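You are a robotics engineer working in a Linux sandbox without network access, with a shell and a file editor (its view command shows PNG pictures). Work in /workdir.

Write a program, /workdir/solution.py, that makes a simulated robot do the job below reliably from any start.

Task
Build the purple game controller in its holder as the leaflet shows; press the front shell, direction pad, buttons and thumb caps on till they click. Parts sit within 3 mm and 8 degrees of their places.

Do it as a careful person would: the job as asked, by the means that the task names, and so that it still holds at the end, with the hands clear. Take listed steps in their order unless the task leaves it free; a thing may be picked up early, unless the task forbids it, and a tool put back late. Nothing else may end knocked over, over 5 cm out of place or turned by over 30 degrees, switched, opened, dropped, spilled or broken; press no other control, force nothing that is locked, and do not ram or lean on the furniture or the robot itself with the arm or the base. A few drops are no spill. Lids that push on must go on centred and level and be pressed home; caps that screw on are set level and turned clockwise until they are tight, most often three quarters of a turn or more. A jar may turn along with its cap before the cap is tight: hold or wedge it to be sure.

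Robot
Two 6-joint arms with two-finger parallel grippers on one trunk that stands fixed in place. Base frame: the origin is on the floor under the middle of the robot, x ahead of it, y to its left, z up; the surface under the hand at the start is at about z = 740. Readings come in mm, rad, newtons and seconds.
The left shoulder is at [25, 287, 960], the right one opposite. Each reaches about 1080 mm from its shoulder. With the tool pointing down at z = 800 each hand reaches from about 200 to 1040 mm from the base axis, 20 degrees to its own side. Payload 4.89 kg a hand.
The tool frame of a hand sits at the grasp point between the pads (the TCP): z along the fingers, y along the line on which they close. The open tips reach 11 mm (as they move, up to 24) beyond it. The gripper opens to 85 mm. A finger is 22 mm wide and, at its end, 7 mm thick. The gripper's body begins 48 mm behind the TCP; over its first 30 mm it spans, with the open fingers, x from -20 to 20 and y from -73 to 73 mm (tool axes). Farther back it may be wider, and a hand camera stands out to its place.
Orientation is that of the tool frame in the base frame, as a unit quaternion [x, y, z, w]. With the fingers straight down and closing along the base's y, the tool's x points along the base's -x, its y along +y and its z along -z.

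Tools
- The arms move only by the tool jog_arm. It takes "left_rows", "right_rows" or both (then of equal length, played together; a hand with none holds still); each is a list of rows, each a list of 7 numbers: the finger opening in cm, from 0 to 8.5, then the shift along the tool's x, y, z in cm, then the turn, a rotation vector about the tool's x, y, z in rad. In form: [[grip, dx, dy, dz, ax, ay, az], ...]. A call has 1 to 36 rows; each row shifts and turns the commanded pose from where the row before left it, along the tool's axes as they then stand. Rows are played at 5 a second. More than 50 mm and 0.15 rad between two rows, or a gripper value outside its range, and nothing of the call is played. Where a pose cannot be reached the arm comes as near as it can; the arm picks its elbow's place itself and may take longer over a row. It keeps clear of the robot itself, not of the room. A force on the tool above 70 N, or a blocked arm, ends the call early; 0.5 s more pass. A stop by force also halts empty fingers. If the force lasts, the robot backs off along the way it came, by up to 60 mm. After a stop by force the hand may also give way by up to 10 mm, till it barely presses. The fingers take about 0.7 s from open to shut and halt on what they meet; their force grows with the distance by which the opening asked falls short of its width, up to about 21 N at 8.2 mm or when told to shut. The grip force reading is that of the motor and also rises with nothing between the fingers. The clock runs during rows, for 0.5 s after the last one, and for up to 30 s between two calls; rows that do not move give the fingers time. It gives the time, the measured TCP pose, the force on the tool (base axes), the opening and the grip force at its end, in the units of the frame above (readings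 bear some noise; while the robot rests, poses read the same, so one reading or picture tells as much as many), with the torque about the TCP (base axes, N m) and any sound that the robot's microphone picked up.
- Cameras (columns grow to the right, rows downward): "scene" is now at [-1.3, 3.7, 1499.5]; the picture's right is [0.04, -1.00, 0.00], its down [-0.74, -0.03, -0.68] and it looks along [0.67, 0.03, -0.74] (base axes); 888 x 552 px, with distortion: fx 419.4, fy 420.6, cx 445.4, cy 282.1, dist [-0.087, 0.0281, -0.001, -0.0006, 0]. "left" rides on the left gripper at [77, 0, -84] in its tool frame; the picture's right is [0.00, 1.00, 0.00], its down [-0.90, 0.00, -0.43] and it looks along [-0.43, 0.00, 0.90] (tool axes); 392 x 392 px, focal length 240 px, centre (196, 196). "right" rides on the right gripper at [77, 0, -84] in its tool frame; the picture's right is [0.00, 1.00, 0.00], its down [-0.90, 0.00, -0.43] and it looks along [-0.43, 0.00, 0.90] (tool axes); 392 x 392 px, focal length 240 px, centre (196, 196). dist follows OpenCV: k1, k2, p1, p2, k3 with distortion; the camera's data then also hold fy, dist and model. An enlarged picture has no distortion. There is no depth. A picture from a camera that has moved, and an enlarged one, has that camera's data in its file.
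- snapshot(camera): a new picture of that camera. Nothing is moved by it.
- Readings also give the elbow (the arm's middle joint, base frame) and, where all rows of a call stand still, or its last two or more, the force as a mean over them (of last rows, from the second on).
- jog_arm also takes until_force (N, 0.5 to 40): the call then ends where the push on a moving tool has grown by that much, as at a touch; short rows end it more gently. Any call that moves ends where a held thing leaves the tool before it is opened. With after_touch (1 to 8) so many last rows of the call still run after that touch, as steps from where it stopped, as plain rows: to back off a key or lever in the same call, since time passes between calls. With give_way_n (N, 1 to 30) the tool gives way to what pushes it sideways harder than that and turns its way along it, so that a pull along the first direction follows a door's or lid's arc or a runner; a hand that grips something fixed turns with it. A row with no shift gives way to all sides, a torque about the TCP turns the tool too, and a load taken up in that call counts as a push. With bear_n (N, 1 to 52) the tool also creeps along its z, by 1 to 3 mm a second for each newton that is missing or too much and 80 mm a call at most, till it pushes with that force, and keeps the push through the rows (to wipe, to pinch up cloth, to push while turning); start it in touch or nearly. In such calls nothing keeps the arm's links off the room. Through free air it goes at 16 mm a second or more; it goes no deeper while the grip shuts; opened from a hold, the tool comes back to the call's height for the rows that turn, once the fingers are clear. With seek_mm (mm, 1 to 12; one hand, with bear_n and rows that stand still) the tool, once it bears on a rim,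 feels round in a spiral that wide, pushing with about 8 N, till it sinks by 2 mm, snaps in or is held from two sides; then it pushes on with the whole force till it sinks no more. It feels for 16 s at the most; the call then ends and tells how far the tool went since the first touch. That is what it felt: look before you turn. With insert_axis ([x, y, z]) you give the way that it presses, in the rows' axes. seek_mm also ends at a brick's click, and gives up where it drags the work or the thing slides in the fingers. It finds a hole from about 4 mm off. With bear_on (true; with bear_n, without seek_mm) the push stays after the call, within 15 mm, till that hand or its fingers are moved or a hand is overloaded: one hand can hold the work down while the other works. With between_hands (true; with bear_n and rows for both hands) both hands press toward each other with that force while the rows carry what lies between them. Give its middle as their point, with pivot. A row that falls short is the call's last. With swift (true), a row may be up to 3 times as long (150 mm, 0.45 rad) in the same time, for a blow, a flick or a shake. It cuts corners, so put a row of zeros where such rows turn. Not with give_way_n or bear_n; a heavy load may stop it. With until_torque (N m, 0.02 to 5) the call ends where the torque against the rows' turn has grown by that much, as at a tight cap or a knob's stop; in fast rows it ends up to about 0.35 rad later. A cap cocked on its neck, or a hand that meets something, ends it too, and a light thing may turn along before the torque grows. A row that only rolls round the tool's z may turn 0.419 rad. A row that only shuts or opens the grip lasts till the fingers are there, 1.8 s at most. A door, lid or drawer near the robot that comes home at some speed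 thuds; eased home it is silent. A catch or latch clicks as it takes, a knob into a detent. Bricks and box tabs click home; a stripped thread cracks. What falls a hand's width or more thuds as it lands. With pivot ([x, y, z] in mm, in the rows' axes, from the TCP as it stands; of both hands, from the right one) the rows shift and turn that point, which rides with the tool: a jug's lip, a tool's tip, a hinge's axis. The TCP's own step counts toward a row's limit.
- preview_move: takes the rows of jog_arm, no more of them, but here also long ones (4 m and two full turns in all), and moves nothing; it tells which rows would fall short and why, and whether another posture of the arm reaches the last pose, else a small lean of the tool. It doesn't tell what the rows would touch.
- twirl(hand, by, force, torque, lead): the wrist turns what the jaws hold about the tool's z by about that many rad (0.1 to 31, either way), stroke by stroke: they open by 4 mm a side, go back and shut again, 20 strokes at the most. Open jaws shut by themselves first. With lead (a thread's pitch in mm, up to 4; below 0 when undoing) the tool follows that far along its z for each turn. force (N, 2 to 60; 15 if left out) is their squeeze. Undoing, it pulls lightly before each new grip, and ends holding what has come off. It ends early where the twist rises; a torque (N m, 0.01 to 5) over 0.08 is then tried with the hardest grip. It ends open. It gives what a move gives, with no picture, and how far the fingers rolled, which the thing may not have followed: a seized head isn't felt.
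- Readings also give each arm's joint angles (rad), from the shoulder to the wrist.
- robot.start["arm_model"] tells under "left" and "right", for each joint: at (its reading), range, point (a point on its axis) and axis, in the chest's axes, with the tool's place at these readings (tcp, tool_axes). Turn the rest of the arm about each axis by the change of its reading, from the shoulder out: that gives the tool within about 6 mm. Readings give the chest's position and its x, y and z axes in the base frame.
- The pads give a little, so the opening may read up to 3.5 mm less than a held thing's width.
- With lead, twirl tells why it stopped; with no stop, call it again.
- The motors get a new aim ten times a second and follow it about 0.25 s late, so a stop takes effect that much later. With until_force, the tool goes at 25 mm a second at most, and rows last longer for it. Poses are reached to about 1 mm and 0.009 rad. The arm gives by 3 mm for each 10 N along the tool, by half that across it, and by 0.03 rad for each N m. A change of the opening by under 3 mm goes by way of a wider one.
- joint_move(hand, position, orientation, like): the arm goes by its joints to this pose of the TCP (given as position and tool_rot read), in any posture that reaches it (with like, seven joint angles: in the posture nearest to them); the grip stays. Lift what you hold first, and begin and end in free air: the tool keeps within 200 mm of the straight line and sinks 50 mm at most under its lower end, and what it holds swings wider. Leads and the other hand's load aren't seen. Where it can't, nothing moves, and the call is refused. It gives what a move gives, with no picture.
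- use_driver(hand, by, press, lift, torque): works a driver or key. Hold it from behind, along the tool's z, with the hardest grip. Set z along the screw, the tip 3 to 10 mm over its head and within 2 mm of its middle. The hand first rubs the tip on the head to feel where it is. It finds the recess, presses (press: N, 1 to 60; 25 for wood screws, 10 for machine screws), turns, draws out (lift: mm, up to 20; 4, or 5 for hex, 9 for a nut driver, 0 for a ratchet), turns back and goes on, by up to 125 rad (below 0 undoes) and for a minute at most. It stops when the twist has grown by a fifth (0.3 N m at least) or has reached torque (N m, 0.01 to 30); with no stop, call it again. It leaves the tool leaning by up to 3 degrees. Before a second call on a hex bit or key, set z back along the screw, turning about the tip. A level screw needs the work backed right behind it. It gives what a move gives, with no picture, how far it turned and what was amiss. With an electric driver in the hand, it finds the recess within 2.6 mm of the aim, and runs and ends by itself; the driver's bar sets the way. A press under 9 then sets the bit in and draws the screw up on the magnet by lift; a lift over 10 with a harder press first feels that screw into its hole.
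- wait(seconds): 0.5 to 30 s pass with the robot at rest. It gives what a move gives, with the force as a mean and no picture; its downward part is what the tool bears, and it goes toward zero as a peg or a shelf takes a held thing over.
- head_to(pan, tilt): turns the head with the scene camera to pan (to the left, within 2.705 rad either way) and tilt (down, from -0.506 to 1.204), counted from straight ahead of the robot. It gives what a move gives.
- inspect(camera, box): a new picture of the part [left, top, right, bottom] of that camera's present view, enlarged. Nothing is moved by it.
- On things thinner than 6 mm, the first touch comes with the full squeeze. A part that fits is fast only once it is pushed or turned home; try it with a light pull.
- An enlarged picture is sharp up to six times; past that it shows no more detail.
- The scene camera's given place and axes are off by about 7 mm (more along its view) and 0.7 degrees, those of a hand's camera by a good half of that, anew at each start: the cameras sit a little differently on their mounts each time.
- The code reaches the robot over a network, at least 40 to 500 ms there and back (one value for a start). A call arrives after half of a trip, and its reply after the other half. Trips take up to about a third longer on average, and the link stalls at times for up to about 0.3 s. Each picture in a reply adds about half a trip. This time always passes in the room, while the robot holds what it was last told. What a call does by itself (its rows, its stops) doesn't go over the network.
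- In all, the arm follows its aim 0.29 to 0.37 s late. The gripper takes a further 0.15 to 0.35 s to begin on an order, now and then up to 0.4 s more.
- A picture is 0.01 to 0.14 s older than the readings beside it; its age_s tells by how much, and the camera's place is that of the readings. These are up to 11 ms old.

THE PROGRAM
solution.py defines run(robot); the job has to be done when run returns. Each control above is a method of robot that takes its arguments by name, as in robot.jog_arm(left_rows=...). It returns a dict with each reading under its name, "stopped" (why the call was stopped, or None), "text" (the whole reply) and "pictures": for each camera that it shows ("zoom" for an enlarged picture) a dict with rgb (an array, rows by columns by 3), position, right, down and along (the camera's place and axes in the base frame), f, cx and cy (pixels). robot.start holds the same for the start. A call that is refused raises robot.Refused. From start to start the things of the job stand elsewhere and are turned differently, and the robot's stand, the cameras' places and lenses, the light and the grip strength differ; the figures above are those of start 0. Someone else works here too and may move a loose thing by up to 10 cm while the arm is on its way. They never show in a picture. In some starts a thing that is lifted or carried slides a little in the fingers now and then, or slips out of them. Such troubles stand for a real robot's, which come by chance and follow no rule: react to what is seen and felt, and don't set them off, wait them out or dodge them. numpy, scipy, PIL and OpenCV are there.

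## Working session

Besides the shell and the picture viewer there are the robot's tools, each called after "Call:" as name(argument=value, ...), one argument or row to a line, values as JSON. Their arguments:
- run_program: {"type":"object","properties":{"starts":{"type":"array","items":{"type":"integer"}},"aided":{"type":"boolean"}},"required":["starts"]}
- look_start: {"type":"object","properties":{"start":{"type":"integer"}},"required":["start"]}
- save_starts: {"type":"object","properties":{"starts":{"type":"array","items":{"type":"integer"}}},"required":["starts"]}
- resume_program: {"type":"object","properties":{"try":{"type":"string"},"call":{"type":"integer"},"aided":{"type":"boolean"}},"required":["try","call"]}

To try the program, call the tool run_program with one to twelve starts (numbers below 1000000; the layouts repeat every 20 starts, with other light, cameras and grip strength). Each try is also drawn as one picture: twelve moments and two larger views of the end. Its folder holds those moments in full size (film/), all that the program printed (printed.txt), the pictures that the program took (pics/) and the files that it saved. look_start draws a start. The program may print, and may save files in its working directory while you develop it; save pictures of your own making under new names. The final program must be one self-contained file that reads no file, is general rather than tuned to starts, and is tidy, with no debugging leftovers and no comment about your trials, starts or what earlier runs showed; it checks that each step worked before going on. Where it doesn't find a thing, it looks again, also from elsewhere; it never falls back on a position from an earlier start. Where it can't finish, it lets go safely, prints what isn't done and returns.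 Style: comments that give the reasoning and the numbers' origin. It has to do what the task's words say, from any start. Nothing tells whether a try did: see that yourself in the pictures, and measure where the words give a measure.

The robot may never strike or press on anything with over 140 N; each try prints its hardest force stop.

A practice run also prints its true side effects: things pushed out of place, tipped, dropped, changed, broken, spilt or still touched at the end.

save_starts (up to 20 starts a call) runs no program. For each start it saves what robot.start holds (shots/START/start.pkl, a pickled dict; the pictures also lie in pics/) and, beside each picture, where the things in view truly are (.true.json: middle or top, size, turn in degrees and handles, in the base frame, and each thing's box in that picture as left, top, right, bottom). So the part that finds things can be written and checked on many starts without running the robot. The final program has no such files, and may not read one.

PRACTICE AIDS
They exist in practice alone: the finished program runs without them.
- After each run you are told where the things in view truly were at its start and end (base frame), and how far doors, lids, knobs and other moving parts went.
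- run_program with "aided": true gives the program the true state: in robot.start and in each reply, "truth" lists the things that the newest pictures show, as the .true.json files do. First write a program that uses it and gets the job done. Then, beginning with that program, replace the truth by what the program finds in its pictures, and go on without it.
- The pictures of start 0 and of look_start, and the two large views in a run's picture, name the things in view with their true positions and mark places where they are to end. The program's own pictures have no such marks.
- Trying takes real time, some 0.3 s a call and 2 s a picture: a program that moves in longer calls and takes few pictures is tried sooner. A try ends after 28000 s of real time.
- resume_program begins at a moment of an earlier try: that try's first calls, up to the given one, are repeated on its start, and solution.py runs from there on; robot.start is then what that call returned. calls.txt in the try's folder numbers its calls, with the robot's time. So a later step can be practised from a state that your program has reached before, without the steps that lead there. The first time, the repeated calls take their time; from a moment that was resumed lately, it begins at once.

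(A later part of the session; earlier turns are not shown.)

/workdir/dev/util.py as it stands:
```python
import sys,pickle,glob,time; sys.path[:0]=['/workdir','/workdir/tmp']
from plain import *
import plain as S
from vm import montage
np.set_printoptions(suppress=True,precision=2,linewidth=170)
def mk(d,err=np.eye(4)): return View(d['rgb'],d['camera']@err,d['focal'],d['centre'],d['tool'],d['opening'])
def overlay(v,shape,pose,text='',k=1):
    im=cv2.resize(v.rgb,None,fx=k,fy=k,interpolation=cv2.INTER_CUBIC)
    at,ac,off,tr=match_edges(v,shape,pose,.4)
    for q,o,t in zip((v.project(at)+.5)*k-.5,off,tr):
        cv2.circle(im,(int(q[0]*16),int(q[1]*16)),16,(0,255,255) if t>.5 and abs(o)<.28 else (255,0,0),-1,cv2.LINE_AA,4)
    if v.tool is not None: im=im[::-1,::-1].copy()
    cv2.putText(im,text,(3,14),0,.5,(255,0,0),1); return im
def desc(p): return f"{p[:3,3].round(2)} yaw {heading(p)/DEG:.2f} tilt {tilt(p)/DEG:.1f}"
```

```bash
cd /workdir && cat src/d_arm.py src/e_calib.py src/f_survey.py
```

```text
# --------------------------------------------------------------------------------------------- arms

DOWN = np.diag([-1.0, 1.0, -1.0, 1.0])      # fingers down, the hand camera on the robot's side
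# The hand camera in the tool frame, as the pictures' data give it; calibration finds the rest.
MOUNT = frame((76.8, 0, -84.4), np.array([[0, -0.9026, -0.4305], [1, 0, 0], [0, -0.4305, 0.9026]]))
CRUISE = TABLE + 105     # a held part hangs up to 38 below the TCP; the whole controller is 53 high
STILL = np.zeros(6)


class Trouble(Exception):
    """A step did not work out; the message tells what was seen or felt."""


class Touch(Trouble):
    """A guarded move has met something."""


class Hopeless(Exception):
    """Further tries would not help."""


def upright(position, yaw):
    return shift(*position) @ turn(z=yaw) @ DOWN


def at_height(pose, z):
    return shift(z=z - pose[2, 3]) @ pose


def facing(point, yaw, lean, distance, aside=0.0):
    """The tool's pose from which its camera looks at a point."""
    axes = upright((0, 0, 0), yaw) @ turn(y=lean)
    return shift(*point - apply(axes @ MOUNT, (0, -aside * distance, distance))) @ axes


class Link:
    """Passes calls on to the robot, and keeps the newest readings and what has been heard."""

    def __init__(self, robot):
        self.robot, self.readings = robot, dict(robot.start)
        self.part = None             # the part at work, to which a click is put down
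        self.pops = 0                # how often something has come off again

    def __call__(self, control, **arguments):
        try:
            reply = getattr(self.robot, control)(**arguments)
        except self.robot.Refused as refusal:
            raise Trouble(f"{control} was refused: {refusal}") from refusal
        self.readings.update(reply)
        heard = str(reply.get("heard"))
        self.pops += heard.count("pop")
        if self.part:
            self.part.clicks += heard.count("snap") + heard.count("click")
        return reply


class Arm:
    def __init__(self, link, side):
        start = link.robot.start
        self.link, self.side = link, side
        self.sign = 1 if side == "left" else -1
        self.base = np.add(start["arm_model"][side]["point"][0], start["chest position"])
        # The camera's place in the pictures' data is off by a steady millimetre from the readings.
        self.offset = (self.pose @ MOUNT)[:3, 3] - start["pictures"][side]["position"]
        self.camera_error = np.eye(4)
        self.opening = 85.0          # as last ordered

    def reading(self, name):
        return np.array(self.link.readings[f"{self.side}_{name}"], float)

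    @property
    def width(self):
        return float(self.reading("width"))

    @property
    def pose(self):
        return frame(self.reading("position"), Rotation.from_quat(self.reading("tool_rot")).as_matrix())

    def posture(self, pose):
        """The heading of the arm's plane, the span of its two long links and the wrist's roll.
        From arm_model: the wrist lies 242 behind the TCP, 134 beside that plane and 100 beyond
        the forearm's end."""
        wrist = pose[:3, 3] - 242 * pose[:3, 2] - self.base
        plane = (np.arctan2(wrist[1], wrist[0])
                 + self.sign * np.arcsin(134 / max(length(wrist[:2]), 134)))
        across = np.array([-np.sin(plane), np.cos(plane), 0])
        ahead = unit(np.cross(pose[:3, 2], across))
        span = length(wrist + self.sign * 134 * across - 100 * ahead)
        return plane, span, np.arctan2(-ahead @ pose[:3, 1], -ahead @ pose[:3, 0])

    def reaches(self, pose):
        """The long links measure 425 + 392 and the wrist rolls 2.97 either way; keep a margin."""
        return all(200 < span < 810 and abs(roll) < 2.85
                   for _, span, roll in map(self.posture, (pose, at_height(pose, CRUISE))))

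    def way(self, start, goal, step):
        """Poses along a straight line. The yaw goes round the side on which the wrist has no stop."""
        yaws, leans = [], []
        for pose in (start, goal):
            plane = self.posture(pose)[0]
            yaws.append(plane + wrap(heading(pose @ DOWN) - plane))
            leans.append(rotvec(turn(z=-yaws[-1]) @ pose @ DOWN))
        travel, yaw, lean = goal[:3, 3] - start[:3, 3], yaws[1] - yaws[0], leans[1] - leans[0]
        count = int(max(length(travel) / step, (abs(yaw) + length(lean)) / 0.145)) + 1
        return [shift(*start[:3, 3] + t * travel) @ turn(z=yaws[0] + t * yaw)
                @ turn(*leans[0] + t * lean) @ DOWN for t in np.arange(1, count + 1) / count]

    def play(self, rows, **options):
        """Plays rows given in mm and rad. No move is meant to be cut short."""
        rows = [[float(v) for v in (self.opening / 10, *row[:3] / 10, *row[3:])] for row in rows]
        for first in range(0, len(rows), 36):
            reply = self.link("jog_arm", **{f"{self.side}_rows": rows[first:first + 36]}, **options)
            if "as much as was asked" in str(reply["stopped"]):
                raise Touch("the hand met something on its way")
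            if reply["stopped"]:
                raise Trouble(f"the arm {reply['stopped']}")

    def move(self, *goals, step=35.0, **options):
        """Goes through the goals, `step` mm a row. A resting row lets the lagging arm arrive."""
        poses = [self.pose]
        for goal in goals:
            poses += self.way(poses[-1], goal, step)
        steps = [inverse(a) @ b for a, b in zip(poses, poses[1:])]
        self.play([np.r_[one[:3, 3], rotvec(one)] for one in steps] + [STILL], **options)
        if length(self.pose[:3, 3] - goals[-1][:3, 3]) > 12:
            raise Trouble(f"the {self.side} arm fell short of its aim")

    def lower(self, goal):
        """A slow approach that ends in trouble at a touch of 5 N, ten times the readings' noise."""
        self.move(goal, step=5, until_force=5)

    def rise(self):
        if self.pose[2, 3] < CRUISE - 5:
            self.move(at_height(self.pose, CRUISE), step=20)

    def travel(self, goal, step=35.0):
        """Goes straight up, across above everything on the table, and straight down."""
        corners = [at_height(pose, CRUISE) for pose in (self.pose, goal) if pose[2, 3] < CRUISE - 5]
        self.move(*corners, goal, step=step)

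    def park(self):
        """Here the arm is out of the other's way and out of the head camera's view of the work."""
        home = upright((400, self.sign * 520, 1000), 0)
        if apart(self.pose, home) > 20:
            self.travel(home, step=48)

    def trim(self, goal):
        """Jogged moves end up to 2 mm astray; a short move by the joints ends within half a mm."""
        reply = self.link("joint_move", hand=self.side, position=goal[:3, 3].tolist(),
                          orientation=Rotation.from_matrix(goal[:3, :3]).as_quat().tolist(),
                          like=self.reading("joint angles").tolist())
        if reply["stopped"]:
            raise Trouble(f"the arm {reply['stopped']}")

    def aim(self, goal, point):
        """Brings a point of the tool frame still nearer to its place. The arm moves in steps of
        1 mm and 0.5 degrees, so what is left is made up by leaning the tool by about a degree."""
        self.trim(goal)
        miss = (apply(goal, point) - apply(self.pose, point)) * (1, 1, 0)
        if length(miss) > 0.25:
            lean = np.clip(np.cross(miss, UP) / point[2], -1.25 * DEG, 1.25 * DEG)
            self.trim(frame(self.pose[:3, 3], turn(*lean) @ self.pose))

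    def bear(self, force, depth=0.0, hold=0):
        """Creeps along the tool by `depth`, unless something bears the force sooner, and pushes on
        for `hold` rows. Creeping keeps its line; in free air it makes 0.42 mm a row and newton."""
        self.play([STILL] * max(1, round(depth / (0.42 * force)) + hold), bear_n=force)

    def grip(self, opening):
        self.opening = opening
        self.play([STILL] * 3)

    def look(self, point, size):
        """An enlarged picture that spans `size` mm round a point."""
        x, y, z = apply(inverse(self.pose @ MOUNT @ self.camera_error), point)
        half = np.clip(120 * size / z, 33, 196)          # 33 px give the sharpest, sixfold picture
        u, v = np.clip(196 + 240 * np.array([x, y]) / z, half, 392 - half)
        box = [int(round(edge)) for edge in (u - half, v - half, u + half, v + half)]
        picture = self.link("inspect", camera=self.side, box=box)["pictures"]["zoom"]
        camera = shift(*self.offset) @ camera_pose(picture)
        return View(picture["rgb"], camera @ self.camera_error, picture["f"],
                    (picture["cx"], picture["cy"]), camera @ inverse(MOUNT), self.width)


# -------------------------------------------------------------------------------------- calibration

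def finger_shape(opening):
    """The fingers' outline as the hand camera sees it, in the tool frame: the rounded lower corner
    and the outer side of each pad, and the rib behind it."""
    edges, end = [], fingertip(opening) - 3.75
    for side in (-1, 1):
        for a, b, out in (((11.35, 1.5, end), (11.35, 5.5, end), UP),
                          ((11.35, 6.55, end - 5.5), (11.35, 6.55, end - 1), (0, side, 0)),
                          ((7.85, 13.25, end - 24), (7.85, 13.25, end - 11), (0, side, 0))):
            a, b = ((np.add(point, (0, opening / 2, 0))) * (1, side, 1) for point in (a, b))
            edges.append(samples(between(a, b, length(b - a) / 8), unit(b - a), out, -UP, -UP, True, ANY))
    return Shape(np.concatenate(edges), circle(20), 0, 2 * np.pi)


def calibrate(views, holder, fingers):
    """Finds how a hand camera sits on its mount: the one error with which the holder lies in the
    same place in all views and the fingers where they must be. Gives that error and the holder's
    pose. Unknowns: the camera's 6, the holder's 6, and for each view a shift and a swelling of the
    outline, which stand for the readings' noise of 0.1 mm and for the blur."""
    error, size = np.eye(4), 12 + 4 * (len(views) + 1)
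    slack = np.r_[[4] * 3, [0.008] * 3, 50, 50, 0.3, 0.002, 0.002, 0.5, [0.1] * (size - 12)]
    sights = [(view, HOLDER, locate(view, HOLDER, turned(holder, HOLDER, 9 * DEG), 30)) for view in views]
    hand, tool, fingers = finger_shape(fingers.opening), fingers.tool, replace(fingers, tool=None)
    sights.append((fingers, hand, locate(fingers, hand, [tool @ shift(z=z) for z in range(-9, 10, 3)], 14)))
    total = np.zeros(size)
    for span in (None, None, 1.2, 0.8, 0.6, 0.6):
        rows, offsets, trusts = [], [], []
        for k, (view, shape, alone) in enumerate(sights):
            pose = view.camera @ inverse(view.camera @ error) @ (holder if shape is HOLDER else tool)
            if span:
                at, across, offset, trust = match_edges(view, shape, pose, span)
            else:                    # at first the edges are found from each view's own fit
                own = fit([view], shape, alone.pose, ON_TABLE + (0, 0, 5, 0, 0, 0), reach=2.5).pose
                seen, across, offset, trust = match_edges(view, shape, own, 1.0)
                at = apply(pose @ inverse(own), seen)
                offset = offset + ((seen - at) * across).sum(1)
            terms = np.zeros((len(at), size))
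            terms[:, :6] = -motion_terms(at, across, view.camera)
            terms[:, 6:12] = motion_terms(at, across, pose) * (shape is HOLDER)
            terms[:, 12 + 4 * k:16 + 4 * k] = np.c_[across, np.ones(len(at))]
            rows.append(terms), offsets.append(offset), trusts.append(trust)
        terms, offset, trust = map(np.concatenate, (rows, offsets, trusts))
        step = np.zeros(size)
        for scale in (50, 1, 0.4, 0.2, 0.2):
            weights = trust / (1 + ((offset - terms @ step) / scale) ** 2) / 0.3 ** 2
            step = np.linalg.solve((terms.T * weights) @ terms + np.diag(slack ** -2.0),
                                   (terms.T * weights) @ offset - total / slack ** 2)
        total[:12] += step[:12]
        error = error @ shift(*step[:3]) @ turn(*step[3:6])
        holder = holder @ shift(*step[6:9]) @ turn(*step[9:12])
    support = min(np.mean(trust * (abs(offset - terms @ step) < 0.4))
                  for terms, offset, trust in zip(rows, offsets, trusts))
    return error, Fit(holder, float(support))


def calibrate_hand(arm, holder):
    """Shows a hand camera the holder from five sides, heights and leans; gives the holder's pose."""
    plane, views, fingers = arm.posture(holder @ DOWN)[0], [], None
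    arm.opening = 20
    for yaw, distance, lean, aside in ((-30, 340, 0, 0.3), (-110, 225, 0, 0), (0, 215, 0.3, 0),
                                       (40, 150, 0, 0), (110, 225, 0, 0)):
        goal = facing(apply(holder, LEDGE * UP), plane + arm.sign * yaw * DEG, lean, distance, aside)
        inward = unit((arm.base - goal[:3, 3]) * (1, 1, 0))
        arm.travel(next(filter(arm.reaches, (shift(*inward * k) @ goal for k in range(0, 200, 10))), goal))
        if not views:                # the head camera may be 6 cm off, so the first look is wide
            fingers = arm.look(apply(arm.pose, (11, 0, 10)), 55)
            holder = locate(arm.look(holder[:3, 3], 340), HOLDER, turned(holder, HOLDER, 9 * DEG), 75).pose
        views.append(arm.look(apply(holder, LEDGE * UP), 200))
    error, found = calibrate(views, holder, fingers)
    if found.support < 0.5:
        raise Trouble(f"the {arm.side} hand's pictures of the holder do not agree")
    arm.camera_error = arm.camera_error @ error
    return found.pose


# --------------------------------------------------------------------- -------------- the whole table

NEAR, FAR, LEFT = 320, 1060, 510         # the stretch of the table that the arms can work on
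# Each colour as log(red / green), log(blue / green) and log(brightness), less those of the table
# top around it. That takes out the cast of the light and of the camera.
COLOURS = {"table": (0, 0, -0.1), "grey": (0.11, 0.06, -0.1), "white": (0.12, 0.08, 0.35),
           "black": (0.11, 0.11, -0.75), "blue": (-0.45, 0.67, -0.4), "green": (-0.38, -0.33, -0.6),
           "purple": (0.4, 0.7, -0.35), "orange": (0.69, -0.76, -0.27), "teal": (-0.93, 0.05, -0.32),
           "pink": (0.55, 0.27, 0.2), "yellow": (0.27, -1.05, -0.12), "wood": (0.5, -0.35, -0.3),
           "red": (1.3, 0.05, -0.6)}


def pictures_from_head(link):
    """Nine enlarged pictures that cover the table at about half a millimetre a pixel."""
    def view_of(picture):
        return View(picture["rgb"], camera_pose(picture), picture["f"], (picture["cx"], picture["cy"]))

    wide, tiles = view_of(link("snapshot", camera="scene")["pictures"]["scene"]), []
    xs, ys = np.linspace(NEAR, FAR, 4), np.linspace(-LEFT, LEFT, 4)
    for i, j in itertools.product(range(3), range(3)):
        corners = wide.project(list(itertools.product(xs[i:i + 2], ys[j:j + 2], [TABLE])))
        box = [int(edge) for edge in (*corners.min(0) - 4, *corners.max(0) + 4)]
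        tiles.append(view_of(link("inspect", camera="scene", box=box)["pictures"]["zoom"]))
    return tiles


def pictures_from_hand(arm):
    """The same from a hand that is held high, with its camera looking straight down."""
    below = np.array([640, arm.sign * 130, TABLE])
    arm.opening = 85
    arm.travel(facing(below, 0, 25.5 * DEG, 480))
    return [arm.look(below + (x, y, 0), 290) for x, y in itertools.product((-250, 0, 250), repeat=2)]


def stitch(tiles):
    """One picture from the same eye whose plane is the table top, at two pixels a millimetre."""
    eye = tiles[0].eye
    plan = View(None, frame(eye, np.array([[0, -1, 0], [-1, 0, 0], [0, 0, -1]])),
                2 * (eye[2] - TABLE), (2 * (LEFT - eye[1]), 2 * (FAR - eye[0])))
    square, total = np.c_[rectangle(100, 100, 700), [TABLE] * 4], 0
    for tile in tiles:               # their exposures differ, so they are faded into each other
        weight = np.minimum(ndimage.distance_transform_cdt(np.pad(np.ones(tile.rgb.shape[:2])[2:, 2:], 1)), 40)
        mapping = cv2.getPerspectiveTransform(*(np.float32(view.project(square)) for view in (tile, plan)))
        total += cv2.warpPerspective(np.float32(np.dstack([tile.rgb * weight[..., None], weight])),
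                                     mapping, (4 * LEFT, 2 * (FAR - NEAR)))
    return replace(plan, rgb=total[..., :3] / np.maximum(total[..., 3:], 1e-3))


def blur(image, sigma):
    return cv2.GaussianBlur(np.float32(image), (0, 0), sigma)


class Survey:
    """Maps of the table with cells of 1 mm: the colour of each cell and whether it is bare."""

    def __init__(self, tiles, correction=np.eye(4)):
        self.view = stitch([replace(tile, camera=correction @ tile.camera) for tile in tiles])
        logs = np.log(cv2.resize(self.view.rgb, None, fx=0.5, fy=0.5, interpolation=cv2.INTER_AREA) + 8)
        tones = blur(logs @ np.array([[1, -1, 0], [0, -1, 1], [1 / 3] * 3]).T, 0.7)
        # The table top fills most of the middle of the map. Its local tone is the mean over 12 cm.
        shown, middle = logs.max(-1) > np.log(9), np.s_[200:, 200:-200]
        tones -= np.median(tones[middle][shown[middle]], axis=0)
        plain = np.float32(shown & (length(tones[..., :2]) < 0.08))[..., None]
        tones -= cv2.blur(tones * plain, (120, 120)) / (cv2.blur(plain, (120, 120))[..., None] + 0.01)
        self.tones = tones
        self.colours = np.argmin([length((tones - tone) * (1, 1, 0.3)) for tone in COLOURS.values()], axis=0)
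        self.colours[~shown] = -1
        edges = np.hypot(*np.gradient(tones[..., 2])) > 0.045
        things = ndimage.binary_opening(edges | (length(tones[..., :2]) > 0.09))
        # A motor's side mirrors the table: only gaps over 9 mm count as bare.
        gaps = cv2.morphologyEx(np.uint8(shown & ~things), cv2.MORPH_OPEN,
                                cv2.getStructuringElement(cv2.MORPH_ELLIPSE, (9, 9)))
        regions = ndimage.label(gaps)[0]
        self.bare = regions == np.bincount(regions[regions > 0]).argmax()
        hull = cv2.convexHull(cv2.findNonZero(np.uint8(self.bare)))
        self.top = cv2.fillConvexPoly(np.zeros_like(gaps), hull, 1) > 0

    def cells(self, points):
        columns, rows = np.round(self.view.project(points) / 2).astype(int).T
        return np.clip(rows, 0, self.bare.shape[0] - 1), np.clip(columns, 0, self.bare.shape[1] - 1)

    def coloured(self, names):
        return np.isin(self.colours, [list(COLOURS).index(name) for name in names.split()]) & ~self.bare

    def silhouette(self, shape, pose, margin):
        mask = np.zeros(self.bare.shape, np.uint8)
        for z in np.linspace(0, shape.height, 8):
            rows, columns = self.cells(apply(pose, np.c_[shape.outline, np.full(len(shape.outline), z)]))
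            cv2.fillPoly(mask, [np.int32(np.c_[columns, rows])], 1)
            cv2.polylines(mask, [np.int32(np.c_[columns, rows])], True, 1, 2 * margin + 1)
        return mask > 0

    def erase(self, shape, pose):
        """Takes a part off the map, with the 6 mm of shade round it."""
        self.bare |= self.silhouette(shape, pose, 6)

    def room(self, points):
        """How far the table is bare round the feet of these points; below 0 within a thing."""
        outside, inside = (cv2.distanceTransform(np.uint8(mask), cv2.DIST_L2, 5)
                           for mask in (self.bare, ~self.bare))
        feet = np.reshape(points, (-1, 3)) * (1, 1, 0) + TABLE * UP
        return (outside - inside)[self.cells(feet)].reshape(np.shape(points)[:-1])

    def peaks(self, score, shape, spacing, least):
        """The places of a part's middle at which the score peaks, the highest first."""
        peaks = (score == ndimage.maximum_filter(score, int(spacing))) & (score > least)
        rows, columns = np.nonzero(np.pad(peaks[5:-5, 5:-5], 5))
        best = np.argsort(-score[rows, columns])
        return self.view.on_level(2 * np.c_[columns[best], rows[best]], TABLE + shape.height / 2)

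    def spots(self, shape, allowed):
        """The places on the table where there is much of the part's colour."""
        mask, size = self.coloured(shape.patches[0][0]) & self.top & allowed, min(0.6 * shape.radius, 30)
        return self.peaks(blur(mask, size) - blur(mask, 2 * size) / 2, shape, 3 * size, 0.07)

    def lone_spots(self, shape, allowed):
        """The places where a blob of the part's colour and size stands out next to bare table,
        unlike the drawings on a leaflet and the things on other furniture."""
        mask, size = self.coloured(shape.patches[0][0]) & allowed, min(0.7 * shape.radius, 25)
        mask = cv2.morphologyEx(np.uint8(mask), cv2.MORPH_CLOSE, np.ones((int(shape.height) | 1, 1)))
        score = blur(mask, size) - 1.25 * blur(mask, 2 * size)       # a straight border gives none
        spots = self.peaks(score, shape, 3 * size, 0.04)
        return spots[self.room(spots) > -0.7 * shape.radius - 10]

    def likeness(self, shape, pose):
        """From 0 to 1: has the map the part's colours there, and bare table all round it?"""
        colours = np.mean([self.coloured(names)[self.cells(apply(pose, points))].mean()
                           for names, points in shape.patches])
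        ring = self.silhouette(shape, pose, 7) & ~self.silhouette(shape, pose, 4)
        return np.sqrt(colours) * (1 + self.bare[ring].mean()) / 2

    def find(self, shape, allowed=True):
        """Fits of a part that lies right side up on the table, the best first."""
        fits = []
        for spot in self.lone_spots(shape, allowed)[:14] - shape.middle:
            one = locate(self.view, shape, turned(shift(*spot), shape), 10 + 0.6 * shape.radius)
            if shape in (BOARD, FRONT) and one.support < 0.75 and len(fits) < 2:
                one = best_of([one, locate_propped([self.view], shape, one.pose, ASLANT)])
            fits.append(Fit(one.pose, one.support * self.likeness(shape, one.pose)))
        return sorted(fits, key=lambda one: -one.support)
```

```bash
cd /workdir && cat src/g_parts.py src/c_vision.py
```

```text
# ------------------------------------------------------------------------------ the leaflet's steps

@dataclass(eq=False)
class Part:
    """A part and how it is handled. Heights are those of its underside over the table, as felt."""
    name: str
    shape: Shape
    place: tuple             # in the holder's frame
    width: float             # between the fingers
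    tips: float              # how far the fingertips stay above its underside
    angles: tuple            # the turns of the hand at which it can be gripped
    entry: float             # the height at which it meets the rim of its place, if it misses
    inside: float            # at this height it is surely in
    release: float           # how deep the fingers can take it
    seated: float
    middle: tuple = (0, 0)   # where it is gripped and pressed
    forces: tuple = ()       # tried in turn till it clicks
    pose: np.ndarray = None  # where it was last seen or put
    top: tuple = (0, 0, 1)   # where its top pointed then
    blocked: list = field(default_factory=list)      # tool poses that the hand could not get to
    missed: int = 0          # searches of the whole table that did not find it
    felt: bool = False       # the fingertips have borne on it in its place
    clicks: int = 0
    done: bool = False

    @property
    def centre(self):
        return apply(self.pose, self.shape.middle)

    def seats(self):
        """Its poses in the holder's frame that all look as in the leaflet."""
        return [shift(*self.place, self.seated) @ turn(z=angle)
                for angle in np.arange(0, 6.2, self.shape.period or 15 * DEG)]


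def leaflet():
    """Steps 2 to 8; the back shell of step 1 lies in the holder already.

    A press far from the middle of the front shell levers it off again, from about 0.9 N m on. The
    outermost button is 66 mm out, so the forces for pad and buttons stay under 13 N. Seated buttons
    stand 4 mm proud; a new one is let go half-way in, before the fingers meet its neighbours."""
    round_ = tuple(range(0, 360, 15))
    steps = [Part(f"{side} motor", MOTOR, place, 21.6, 13.8, round_, 21.5, 17.5, 13, 10)
             for side, place in zip(("left", "right"), MOTOR_RINGS)]
    # The battery is held by its ends, since beside it the shell's lip leaves the fingers no room;
    # the board is held across its two stick housings, the front shell across its waist.
    steps += [Part("battery", BATTERY, (0, 18.35), 44, 4.5, (90, -90), 13, 10.8, 8, 8),
              Part("board", BOARD, (0, 18), 59.5, 6, (90, -90), 26, 20.3, 18, 18.7, (0, -11.4)),
              Part("front shell", FRONT, (0, 0), 58, 3, (0, 180), 27, 25.2, 23, 22.9, (0, 18), (3, 7, 12, 20, 30)),
              Part("direction pad", PAD, PAD_HOLE, 28, 8, (0, 90, 180, 270), 39, 36.5, 32.5, 29,
                   forces=(2, 5, 8, 11))]
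    steps += [Part(f"{colour} button", BUTTONS[colour], place, 12, 8.8, round_, 39, 37, 34.8, 29,
                   forces=(2, 5, 8, 11)) for colour, place in BUTTON_HOLES.items()]
    steps += [Part(f"{side} thumb cap", CAP, place, 18.6, 12.5, round_, 39, 36.5, 35, 32.5,
                   forces=(3, 7, 12, 18, 26)) for side, place in zip(("left", "right"), STICK_HOLES)]
    return steps


# ------------------------------------------------------------------------------------------- grasps

@dataclass(eq=False)
class Grasp:
    part: Part
    held: np.ndarray         # the part's pose in the tool frame
    width: float
    lean: float = None       # for a fallen part: how the tool leans when it puts it down again

    @property
    def tool(self):
        return self.part.pose @ inverse(self.held)


def grasps_for(part):
    if tilt(part.pose) > (35 if part.shape.large else 12) * DEG:
        return list(righting_grasps(part))
    above = shift(*part.middle, part.tips + fingertip(part.width))
    return [Grasp(part, inverse(above @ turn(z=angle * DEG) @ DOWN), part.width) for angle in part.angles]


def righting_grasps(part):
    """A fallen part is gripped with the hand leaning toward its top, and put down with the hand
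    leaning the other way. At 33 degrees to the camera's side and 47 to the other, the hand still
    clears the loose parts; the part tips over the last 10 degrees by itself. One that is upside down
    needs two such turns. Where there is no room to lean, it is first carried to a bare spot."""
    points, axes, depth = apply(part.pose, part.shape.edges["at"]), part.pose[:3, :3], 2
    sides = [(np.cos(angle), np.sin(angle), 0)
             for angle in np.linspace(0, 2 * np.pi, 2 * len(part.angles), endpoint=False)]
    sides = np.array(sides + [UP, -UP]) @ axes.T
    leans = np.array([(0, 0), (47, -33), (-33, 47)]) * min(tilt(part.pose) / 80, DEG)
    for side in sides[abs(sides[:, 2]) < abs(sides[:, 2]).min() + 0.1]:
        level = upright(part.centre, np.arctan2(-side[0], side[1]))
        width = np.ptp(points @ level[:3, 1])
        for before, after in leans:
            # The pads reach `depth` past a point half-way to the part's near end, so that the far
            # end can touch the table later. Their lower corner stays 1 mm above what it lies on.
            tool = level @ turn(y=before)
            near_end = -axes[:, 2] * np.clip(2.5 * axes[:, 2] @ tool[:3, 2], -1, 1)
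            tool = shift(*near_end * part.shape.height / 4) @ tool
            room = tool[2, 3] - points[:, 2].min() - 1 - depth * np.cos(before)
            corner = np.sign(before) * (11 - np.clip(room / max(abs(np.sin(before)), 0.01), 3, 16))
            for along in [corner] if before else (0, -6.5, 6.5):     # off centre to pass neighbours
                held = inverse(tool @ shift(along, 0, depth - fingertip(width))) @ part.pose
                gain = tilt(part.pose) - tilt(DOWN @ turn(y=after) @ held)
                if width < 70 and gain > 0.8 * abs(after - before) - 0.01:
                    yield Grasp(part, held, width, after)


def hand_outline(opening):
    """Points on the outside of the hand, in the tool frame: pads, ribs, knuckles, body, camera."""
    tip, half = fingertip(opening), opening / 2
    corners = np.array([(11, half, tip), (11, half + 7, tip), (11, half + 14, tip - 8),
                        (11, half + 14, tip - 34), (19, half + 28, tip - 38), (20, 73, -48),
                        (20, 73, -75), (60, 40, -85), (60, 40, -120)])
    levels = np.vstack([np.linspace(a, b, 3, endpoint=False) for a, b in zip(corners, corners[1:])])
    points = [(x * k, y * side, z) for x, y, z in levels for k in (-1, -0.5, 0, 0.5, 1) for side in (-1, 1)]
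    return np.array(points + [(100, y, -80) for y in (-20, 0, 20)])


# ----------------------------------------------------------------------------------------- pictures

def fingertip(opening):
    """How far the tips reach beyond the TCP; they swing on an arc (felt on the table)."""
    return float(np.interp(opening, (0, 12, 20, 28, 45, 60, 72, 85),
                           (23.9, 24.2, 24.0, 23.5, 21.8, 19.0, 15.8, 11.0)))


def camera_pose(picture):
    axes = np.column_stack([picture["right"], picture["down"], picture["along"]])
    return frame(picture["position"], Rotation.from_matrix(axes).as_matrix())


@dataclass(eq=False)
class View:
    """A picture without distortion; for a hand camera also the tool's pose and opening."""
    rgb: np.ndarray
    camera: np.ndarray
    focal: float
    centre: tuple
    tool: np.ndarray = None
    opening: float = 0.0

    @property
    def eye(self):
        return self.camera[:3, 3]

    def project(self, points):
        local = apply(inverse(self.camera), points)
        return self.focal * local[..., :2] / local[..., 2:] + self.centre - 0.5

    def on_level(self, pixels, z):
        flat = (np.asarray(pixels, float) + 0.5 - self.centre) / self.focal
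        rays = flat @ self.camera[:3, :2].T + self.camera[:3, 2]
        return self.eye + rays * ((z - self.eye[2]) / rays[..., 2:])

    def pixel_size(self, point):
        return (point - self.eye) @ self.camera[:3, 2] / self.focal

    def sample(self, points, image=None):
        """The picture's values at a grid (rows x columns x 3) of points."""
        image = np.asarray(self.rgb, np.float32) if image is None else image
        return cv2.remap(image, self.project(points).astype(np.float32), None, cv2.INTER_LINEAR,
                         borderMode=cv2.BORDER_REPLICATE)

    def shows(self, points):
        """Which points lie in the picture and not behind a finger."""
        pixels = self.project(points)
        shown = ((pixels > 3) & (pixels < np.array(self.rgb.shape[1::-1]) - 4)).all(-1)
        if self.tool is not None:
            eye, ends = apply(inverse(self.tool), self.eye), apply(inverse(self.tool), points)
            inner, tip = self.opening / 2 + 0.3, fingertip(self.opening)
            for side, (half, thick, end) in itertools.product(
                    (-1, 1), ((11.5, 7, tip - 4), (8.5, 7, tip + 0.5), (8, 14, tip - 5), (20, 35, tip - 36))):
                corners = np.array([(-half, side * inner, -60), (half, side * (inner + thick), end)])
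                meets = (corners[:, None] - eye) / (ends - eye + 1e-9)
                shown &= meets.min(0).max(-1) > np.minimum(meets.max(0).min(-1), 1)
        return shown


def edges_in_sight(view, shape, pose):
    """The edge samples that the camera sees: their numbers, their places, their directions, and
    the outward directions square to both the edge and the line of sight."""
    edges = shape.edges
    sight = unit(apply(inverse(pose), view.eye) - edges["at"])
    facing = (np.einsum("nij,nj->ni", edges["faces"], sight) > 0).sum(1)
    index = np.flatnonzero((facing == 1) | ((facing == 2) & edges["crease"]))
    ray = edges["at"][index, None] + sight[index, None] * np.geomspace(0.7, 40, 24)[:, None]
    index = index[~shape.contains(ray).any(1) & view.shows(apply(pose, edges["at"][index]))]
    edges, axes = edges[index], pose[:3, :3].T
    across = unit(np.cross(edges["along"], sight[index]))
    across *= np.where((across * edges["out"]).sum(1) < 0, -1, 1)[:, None]
    return index, apply(pose, edges["at"]), edges["along"] @ axes, across @ axes


def match_edges(view, shape, pose, reach):
    """Looks up to `reach` mm to both sides of each model edge for an edge in the picture. Gives the
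    samples' places, their outward directions, the offsets found and a trust from 0 to 1."""
    index, at, along, across = edges_in_sight(view, shape, pose)
    if not len(index):
        return at, across, np.zeros(0), np.zeros(0)
    pixel = view.pixel_size(at.mean(0))
    reach = max(reach, 1.5 * pixel)
    count = int(2 * reach / pixel) + 5
    offsets = np.arange(-count, count + 1) * pixel / 2
    line = at[:, None] + across[:, None] * offsets[:, None]
    image = np.asarray(view.rgb, np.float32)
    colours = sum(view.sample(line + k * pixel * along[:, None], image) for k in (-1.5, 0, 1.5)) / 3
    slope = 2 * ndimage.gaussian_filter1d(colours, 1.6, axis=1, order=1)       # grey levels a pixel
    mix = shape.edges["mix"][index]
    strength = np.where(mix.any(1)[:, None], np.einsum("nsc,nc->ns", slope, mix), length(slope))
    left, mid, right = strength[:, :-2], strength[:, 1:-1], strength[:, 2:]
    nearness = np.maximum(1 - 0.5 * (offsets[1:-1] / reach) ** 2, 0) * (abs(offsets[1:-1]) <= reach)
    merit = np.sqrt(np.maximum(mid, 0)) * ((mid >= left) & (mid > right)) * nearness
    best = np.arange(len(at)), merit.argmax(1)
    left, mid, right = left[best], mid[best], right[best]
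    found = offsets[1:-1][best[1]] + pixel / 4 * (left - right) / np.minimum(left - 2 * mid + right, -1e-6)
    # The grain gives slopes of up to 2 grey levels a pixel; 6 is a sure edge.
    trust = np.clip((mid - 2) / 4, 0, 1) * (merit[best] > 0)
    return at, across, np.where(trust > 0, found, 0), trust


@dataclass(eq=False)
class Fit:
    pose: np.ndarray
    support: float       # the share of the model's edges in sight that the pictures bear out
    count: int = 1       # how many edge samples are in sight


# How far a pose may be from its guess: shifts along x, y, z and turns about them.
ON_TABLE = np.array([20, 20, 1e-3, 1e-5, 1e-5, 0.5])
ASLANT = np.array([20, 20, 2, 0.5, 0.5, 0.5])
FREE = np.array([20, 20, 20, 0.5, 0.5, 0.5])
IN_FINGERS = np.array([1, 0.5, 0.1, 0.002, 0.003, 0.1])      # in the tool's axes


def motion_terms(at, across, axes):
    """How far edges move along `across` when their body shifts along and turns about these axes."""
    return np.c_[across @ axes[:3, :3], np.cross(at - axes[:3, 3], across) @ axes[:3, :3]]


def fit(views, shape, guess, slack=ON_TABLE, axes=np.eye(4), reach=1.5):
    """Moves a model till its edges lie on those of the pictures (robust least squares)."""
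    pivot = frame(apply(guess, shape.middle), axes)
    pixel = min(view.pixel_size(pivot[:3, 3]) for view in views)
    finest = max(0.4, 1.5 * pixel)
    pose, total = guess, np.zeros(6)
    for span in np.r_[np.geomspace(max(reach, finest), finest, 5), finest]:
        at, across, offset, trust = map(np.concatenate, zip(
            *(match_edges(view, shape, pose, span) for view in views)))
        if len(at) < 12:
            return Fit(guess, 0.0)
        terms, step = motion_terms(at, across, pivot), np.zeros(6)
        stiffness = np.diag(1 / np.square(slack, dtype=float))
        if not shape.period:         # a round part's turn about its own axis cannot be seen
            spin = np.r_[0, 0, 0, pose[:3, 2] @ axes[:3, :3]]
            stiffness = stiffness + 1e4 * np.outer(spin, spin)
        for scale in (span, span / 2, span / 3, span / 4):
            weights = trust / (1 + ((offset - terms @ step) / scale) ** 2) / finest ** 2
            step = np.linalg.solve((terms.T * weights) @ terms + stiffness,
                                   (terms.T * weights) @ offset - stiffness @ total)
        total += step
        pose = pivot @ shift(*step[:3]) @ turn(*step[3:]) @ inverse(pivot) @ pose
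        pivot = pivot @ shift(*step[:3])
    return Fit(pose, np.mean(trust * np.exp(-((offset - terms @ step) / (0.8 * finest)) ** 2)), len(at))


def search(view, shape, guesses, radius, keep=3):
    """Slides the model's edges over the picture, up to `radius` mm round each of the guesses, and
    gives the poses at which most of them meet an edge of the same direction."""
    middle = apply(guesses[0], shape.middle)
    cell = max(shape.radius / 32, 0.45, view.pixel_size(middle))
    scale = view.pixel_size(middle) / cell
    span = int(radius / cell) + 1
    half = span + int(1.5 * (shape.radius + shape.height / 2) / cell) + 3
    corner = view.project(middle) - half / scale
    smooth = cv2.GaussianBlur(view.rgb, (0, 0), 0.5 / scale) if scale < 0.9 else view.rgb
    small = cv2.warpAffine(smooth, np.c_[np.eye(2) / scale, corner], (2 * half + 1,) * 2,
                           flags=cv2.INTER_LINEAR | cv2.WARP_INVERSE_MAP,
                           borderMode=cv2.BORDER_REPLICATE).astype(np.float32)
    dx, dy = cv2.Sobel(small, -1, 1, 0) / 8, cv2.Sobel(small, -1, 0, 1) / 8
    whole = np.hypot(length(dx), length(dy)) + 1e-3
    maps = []
    for angle in np.arange(12) * np.pi / 12:
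        slope = length(dx * np.cos(angle) + dy * np.sin(angle))
        maps.append((slope / whole) ** 6 * slope ** 2 / (slope ** 2 + 6 ** 2))
    found = []
    for guess in guesses:
        _, at, along, _ = edges_in_sight(view, shape, guess)
        if len(at) < 12:
            continue
        pixels = view.project(at)
        run = view.project(at + 0.1 * along) - pixels
        bins = np.round(np.arctan2(run[:, 0], -run[:, 1]) * 12 / np.pi).astype(int) % 12
        cells = np.clip(np.round((pixels - corner) * scale).astype(int), span, 2 * half - span)
        score = sum(maps[k][v - span:v + span + 1, u - span:u + span + 1]
                    for k, (u, v) in zip(bins, cells)) / len(at)
        row, column = np.unravel_index(score.argmax(), score.shape)
        centre = at.mean(0)
        moved = view.on_level(view.project(centre) + (np.array([column, row]) - span) / scale, centre[2])
        found.append((score.max(), shift(*moved - centre) @ guess))
    return [pose for _, pose in sorted(found, key=lambda one: -one[0])[:keep]]


def turned(pose, shape, within=np.pi):
    """The pose turned about its own axis in steps that move the part's rim by about two search cells."""
    step = 4 * DEG if shape.radius > 20 else 7.5 * DEG
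    count = int(min(within, shape.period / 2) / step + 1e-6)
    return [pose @ turn(z=k * step) for k in range(-count, count + 1)]


def best_of(fits):
    """Of two fits that are borne out equally well, the one that explains more edges is better."""
    return max(fits, key=lambda one: one.support * one.count ** 0.15, default=Fit(np.eye(4), 0.0))


def locate(view, shape, guesses, radius):
    """Finds a part that stands on the table."""
    return best_of(fit([view], shape, pose, reach=max(1.0, shape.radius / 20))
                   for pose in search(view, shape, guesses, radius))


def settle(views, shape, guesses, slack, reach):
    """The best pose that grows out of some rough guesses."""
    rough = [fit(views, shape, guess, slack, reach=reach) for guess in guesses]
    return best_of(fit(views, shape, one.pose, slack) for one in rough)


def locate_propped(views, shape, guess, slack=FREE):
    """Finds a large part that may lie aslant on something, or up to 14 mm higher than guessed. It is
    so wide that one close picture shows its height and tilt. The guess may be end for end."""
    level = shift(*guess[:2, 3], max(guess[2, 3], TABLE + 8)) @ turn(z=heading(guess))
    lies = [guess, shift(z=6) @ level] + [level @ turn(a * DEG, b * DEG)
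                                          for a in range(-24, 25, 8) for b in range(-14, 15, 7)]
    guesses = [pose for lie in lies for end in (0, np.pi)
               for pose in turned(lie @ turn(z=end), shape, 9 * DEG)]
    return settle(views, shape, search(views[0], shape, guesses, 25, keep=6), slack, reach=4)


def locate_fallen(views, shape, middles):
    """Finds a small part in any attitude, with its middle near one of the given points."""
    spins = np.arange(0, shape.period or 1, min(shape.period / 2, np.pi / 2) or 1)
    lies = turned(np.eye(4), shape) + turned(turn(x=np.pi), shape)
    for lean, spin in itertools.product(np.arange(1, 8) * np.pi / 8, spins):
        yaws = np.linspace(0, 2 * np.pi, round(20 * np.sin(lean)), endpoint=False)
        lies += [turn(z=yaw) @ turn(x=lean) @ turn(z=spin) for yaw in yaws]
    guesses = []
    for view, middle in itertools.product(views, middles):
        poses = [shift(*middle) @ lie @ shift(*-shape.middle) for lie in lies]
        guesses += search(view, shape, poses, 17, keep=8)
    return settle(views, shape, guesses, FREE, reach=2.5)


def end_for_end(pose, shape):
    return pose @ shift(z=shape.height) @ turn(x=np.pi)


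def either_end_up(views, shape, pose):
    """Settles which end of a part is its top, and its turn about its axis."""
    return best_of(fit(views, shape, guess, FREE) for end in (pose, end_for_end(pose, shape))
                   for view in views for guess in search(view, shape, turned(end, shape), 2))
```

```bash
cd /workdir && cat dev/debug.py dev/slip.py dev/views.py build.sh tmp/ed.py; ls runs/024_start59 | head -20; sed -n 60,110p runs/024_start59/calls.txt | cut -c1-220
```

```text
# ---- DEBUG (development only)
import pickle, sys, time
np.set_printoptions(suppress=True,precision=2,linewidth=170)
def desc(p): return f"{p[:3,3].round(2)} yaw {heading(p)/DEG:.1f} tilt {tilt(p)/DEG:.1f}"
_J=[]; _N=[0]
def _log(*a): print(f"[{_N[0]} {_J[0].link.readings.get('clock')}]",*a,file=_F,flush=True)
_F=open('log.txt','w')
_print=print
def print(*a,**k):
    if 'file' not in k: _log('>>>',*a)
    _print(*a,**k)
def _over(v,shape,pose,tag):
    im=np.array(v.rgb,np.uint8); at,ac,off,tr=match_edges(v,shape,pose,.4)
    for q,o,t in zip(v.project(at),off,tr): cv2.circle(im,(int(q[0]*16),int(q[1]*16)),14,(0,255,255) if t>.5 and abs(o)<.35 else (255,0,0),-1,cv2.LINE_AA,4)
    cv2.imwrite(f'o{_N[0]:03d}_{tag}.jpg',im[::-1,::-1,::-1])
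def _wrap(cls,name,after=None,before=None):
    f=getattr(cls,name)
    def g(self,*a,**k):
        if before: before(self,*a,**k)
        r=f(self,*a,**k)
        if after: after(self,r,*a,**k)
        return r
    setattr(cls,name,g)
def _count(self,r,c,**k):
    _N[0]+=1
    if 'short' in r.get('text','') or 'reach' in r.get('text',''): _log('TEXT',r['text'][:300].replace('\n',' | '))
    if r.get('heard'): _log('HEARD',r['heard'])
    if r.get('stopped'): _log('STOP',r['stopped'][:70],_J[0].arm.pose[:3,3])
_wrap(Bench,'__init__',lambda s,r,*a:_J.append(s)); _wrap(Link,'__call__',_count)
_V=open('views.pkl','wb')
def _keep(s,v,*a): pickle.dump(dict(v.__dict__,n=_N[0],holder=_J[0].holder,held=_J[0].grasp and _J[0].grasp.held),_V); _V.flush()
_wrap(Arm,'look',_keep)
def _watch(name):
    f=globals()[name]
    def g(views,shape,guess,*a,**k):
        r=f(views,shape,guess,*a,**k); fr=sys._getframe(1); who=fr.f_code.co_name
        v=views[-1] if isinstance(views,list) else views
        if isinstance(fr.f_locals.get('self'),Job) and v.tool is not None:
            if who=='check_grasp': who+=str(int(fr.f_locals['within']))
            who=who.replace('look_round','examine')
            if who in('measure','examine'): _log(who,name,f'{r.support:.2f}',desc(r.pose))
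            else:
                g0=guess[len(guess)//2] if isinstance(guess,list) else guess
                _log(who,name,f'{r.support:.2f}','d(tool)',(r.pose[:3,3]-g0[:3,3])@v.tool[:3,:3],(rotvec(r.pose@inverse(g0))@v.tool[:3,:3]/DEG).round(1))
            if r.support>0: _over(v,shape,r.pose,who+'_'+name)
        return r
    globals()[name]=g
for _n in ('fit','locate','locate_propped','locate_fallen','either_end_up'): _watch(_n)
def _stock(s,r,sv,*a):
    im=cv2.resize(sv.view.rgb,None,fx=.5,fy=.5,interpolation=cv2.INTER_AREA).astype('u1')
    for p in s.parts:
        if p.pose is not None and not p.done:
            r_,c_=sv.cells(p.pose[:3,3]); cv2.putText(im,p.name,(int(c_),int(r_)),0,.4,(255,255,0)); cv2.circle(im,(int(c_),int(r_)),2,(255,0,0),-1)
    cv2.imwrite(f'o{_N[0]:03d}_survey.jpg',im[:,:,::-1]); _log('stock',{p.name:None if p.pose is None else tuple(int(x) for x in p.pose[:2,3]) for p in s.parts if not p.done})
    pickle.dump(dict(holder=s.holder,correction=s.correction,err=[a.camera_error for a in s.arms],offset=[a.offset for a in s.arms]),open('cal.pkl','wb'))
_wrap(Bench,'take_stock',_stock)
_wrap(Job,'plan',lambda s,r,p,**k:r[0] and _log('plan',p.name,r[0].side,f'yaw {heading(r[1].tool@DOWN)/DEG:.0f} room',s.clearance([r[1].tool],[r[1].width+SPARE]),'' if r[1].lean is None else f'RIGHTING {r[1].lean/DEG:.0f} w {r[1].width:.1f}'))
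_wrap(Job,'release',before=lambda s:_log('release',desc(s.arm.pose@s.grasp.held),s.arm.reading('force')))
def _bear(a,r,force,**k):
    j=_J[0]; _log('bear',force,desc(inverse(j.holder)@a.pose@(j.grasp.held if j.grasp else shift(z=fingertip(0))@DOWN)),a.reading('force'))
_wrap(Arm,'bear',_bear)
_cal=calibrate
def calibrate(*a):
    e,h=_cal(*a); _log('calib',desc(h.pose),f'{h.support:.2f}',e[:3,3]); return e,h


# ---- SLIP INJECTION (practice only)
SLIP_P=0.35; SLIP_ONLY=None; SLIP_WHERE=(0.15,1.0)
_rng=[None]; _dropped=set(); _TR=[None]
def _truth(j,tag,part):
    T=j.link('snapshot',camera='scene').get('truth')
    if T is None: return
    T=T['things'] if isinstance(T,dict) else T
    key={'battery':'battery','board':'stick board'}.get(part.name) or part.name.replace('left ','').replace('right ','').replace(' button',' face button')
    _log('TRUTH',tag,[(t['centre'],t['yaw'],t['tilt']) for t in T if key in t['name']])
_insert=Job.insert
def _slipping(self,part,seat):
    if _rng[0] is None: _rng[0]=np.random.default_rng(int(abs(self.link.robot.start['left_position'][0]*10+self.link.robot.start['right_force'][0]*1e5)))
    rng=_rng[0]; arm=self.arm
    first=part not in _dropped; _dropped.add(part)
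    if first and rng.random()<SLIP_P and (not SLIP_ONLY or any(k in part.name for k in SLIP_ONLY)):
        poses=[arm.pose]
        for g in (at_height(arm.pose,CRUISE),at_height(self.holder@seat@inverse(self.grasp.held),CRUISE)): poses+=arm.way(poses[-1],g,25)
        rows=[np.r_[o[:3,3],rotvec(o)] for o in (inverse(a)@b for a,b in zip(poses,poses[1:]))]
        k=int(rng.uniform(*SLIP_WHERE)*len(rows)); n=len(rows); rows=(rows+[STILL]*4)[:k+4]
        R=[[float(v) for v in ((arm.opening if i<k else min(self.grasp.width+9,85))/10,*r[:3]/10,*r[3:])] for i,r in enumerate(rows)]
        for f in range(0,len(R),36): self.link('jog_arm',**{f'{arm.side}_rows':R[f:f+36]})
        arm.grip(arm.opening)
        raise Trouble(f'INJECTED slip at row {k}/{n}')
    return _insert(self,part,seat)
Job.insert=_slipping
_wrap(Bench,'look_over_table',lambda s,r,arm: arm is None and _truth(s,'survey',s.link.part))
_persist=Job.persist
def _goon(self,name,step,*a):
    try: _persist(self,name,step,*a)
    except Hopeless as h:
        print('FAILED',h)
        if not (a and self.front.done): raise
        self.parts=[p for p in self.parts if p is not a[0]]
Job.persist=_goon
from util import *
import json,re
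def stream(run):
    out={}
    with open(f'/workdir/runs/{run}/views.pkl','rb') as f:
        while True:
            try: d=pickle.load(f)
            except EOFError: break
            out[d['n']]=d
    return out
def truth(st): return json.load(open(f'/workdir/shots/{st%20}/pics/000_scene.true.json'))['things']
def events(run):
    part=None
    for l in open(f'/workdir/runs/{run}/log.txt'):
        m=re.search(r'\] plan (.*) (left|right) yaw',l)
        if m: part=m.group(1)
        m=re.match(r'\[(\d+) [\d.]+\] (\w+) (fit|locate) ([\d.]+) d\(tool\) \[([^\]]*)\] \[([^\]]*)\] ?(?:\[([^\]]*)\] yaw ([-\d.]+))?',l)
        if m: yield dict(n=int(m.group(1)),who=m.group(2),part=part,support=float(m.group(4)),pos=m.group(7) and np.array(m.group(7).split(),float),yaw=m.group(8) and float(m.group(8)))
def tiles_of(run,which=1):
    first=int(sorted(f for f in os.listdir(f'/workdir/runs/{run}/pics') if f.endswith('scene.png'))[which][:3])+1
    out=[]
    for k in range(first,first+9):
        if not os.path.exists(f"/workdir/runs/{run}/pics/{k:03d}_zoom.json"): continue
        j=json.load(open(f'/workdir/runs/{run}/pics/{k:03d}_zoom.json'))
        out.append(View(cv2.imread(f'/workdir/runs/{run}/pics/{k:03d}_zoom.png')[:,:,::-1].copy(),camera_pose(j),j['f'],(j['cx'],j['cy'])))
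    return out
def cal_of(run): return pickle.load(open(f'/workdir/runs/{run}/cal.pkl','rb'))
import os
def runs_of(*p): return [r for r in sorted(os.listdir('/workdir/runs')) if r[:3] in p]
NAMES={'rumble motor':MOTOR,'battery pack':BATTERY,'stick board':BOARD,'purple front shell':FRONT,'white thumb cap':CAP,'direction pad':PAD,**{f'{c} face button':b for c,b in BUTTONS.items()}}
#!/bin/sh
cd /workdir; cat src/*.py > tmp/plain.py; cat src/*.py "$@" > solution.py; python3 -m py_compile solution.py; cd tmp; python3 -c "import plain"
def sub(path, old, new):
    path='/workdir/src/'+path+'.py' if '/' not in path else path
    s=open(path).read()
    assert s.count(old)==1, (path, old, s.count(old))
    open(path,'w').write(s.replace(old,new))
def between(path, start, end, new):
    path='/workdir/src/'+path+'.py'
    s=open(path).read(); i=s.index(start); j=s.index(end,i+1) if end else len(s)
    open(path,'w').write(s[:i]+new+s[j:])
cal.pkl
calls.txt
film
film.png
log.txt
o038_survey.jpg
o040_measure_locate.jpg
o045_check_grasp3_fit.jpg
o048_check_grasp0_fit.jpg
o049_check_holder_fit.jpg
o057_check_holder_fit.jpg
o058_check_seated_locate.jpg
o060_measure_locate.jpg
o065_check_grasp3_fit.jpg
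o082_survey.jpg
o087_examine_locate_fallen.jpg
o089_examine_either_end_up.jpg
o103_examine_locate_fallen.jpg
o105_examine_either_end_up.jpg
o119_examine_locate_fallen.jpg
60 98.5 s inspect
61 100.2 s jog_arm
62 102.3 s jog_arm
63 103.3 s joint_move
64 105.6 s jog_arm
65 105.9 s inspect
66 108.1 s jog_arm
67 109.0 s jog_arm
68 110.5 s jog_arm
69 114.3 s wait
70 116.1 s jog_arm
71 117.8 s jog_arm
72 120.8 s jog_arm
73 121.0 s snapshot
74 121.5 s inspect
75 121.9 s inspect
76 122.3 s inspect
77 122.7 s inspect
78 123.1 s inspect
79 123.5 s inspect
80 123.9 s inspect
81 124.3 s inspect
82 124.7 s inspect
83 131.1 s snapshot
84 134.9 s jog_arm
85 135.1 s inspect
86 138.9 s jog_arm
87 139.2 s inspect
88 144.7 s jog_arm
89 144.9 s inspect
90 148.4 s jog_arm
91 150.7 s jog_arm
92 151.7 s joint_move
93 153.6 s jog_arm
94 155.6 s jog_arm
95 160.6 s jog_arm
96 163.1 s jog_arm
97 165.6 s jog_arm
98 167.5 s jog_arm
99 169.3 s jog_arm
100 171.8 s jog_arm
101 172.1 s inspect
102 175.9 s jog_arm
103 176.1 s inspect
104 181.6 s jog_arm
105 181.9 s inspect
106 188.1 s jog_arm
107 190.4 s jog_arm
108 191.4 s joint_move
109 193.3 s jog_arm
110 195.3 s jog_arm
```

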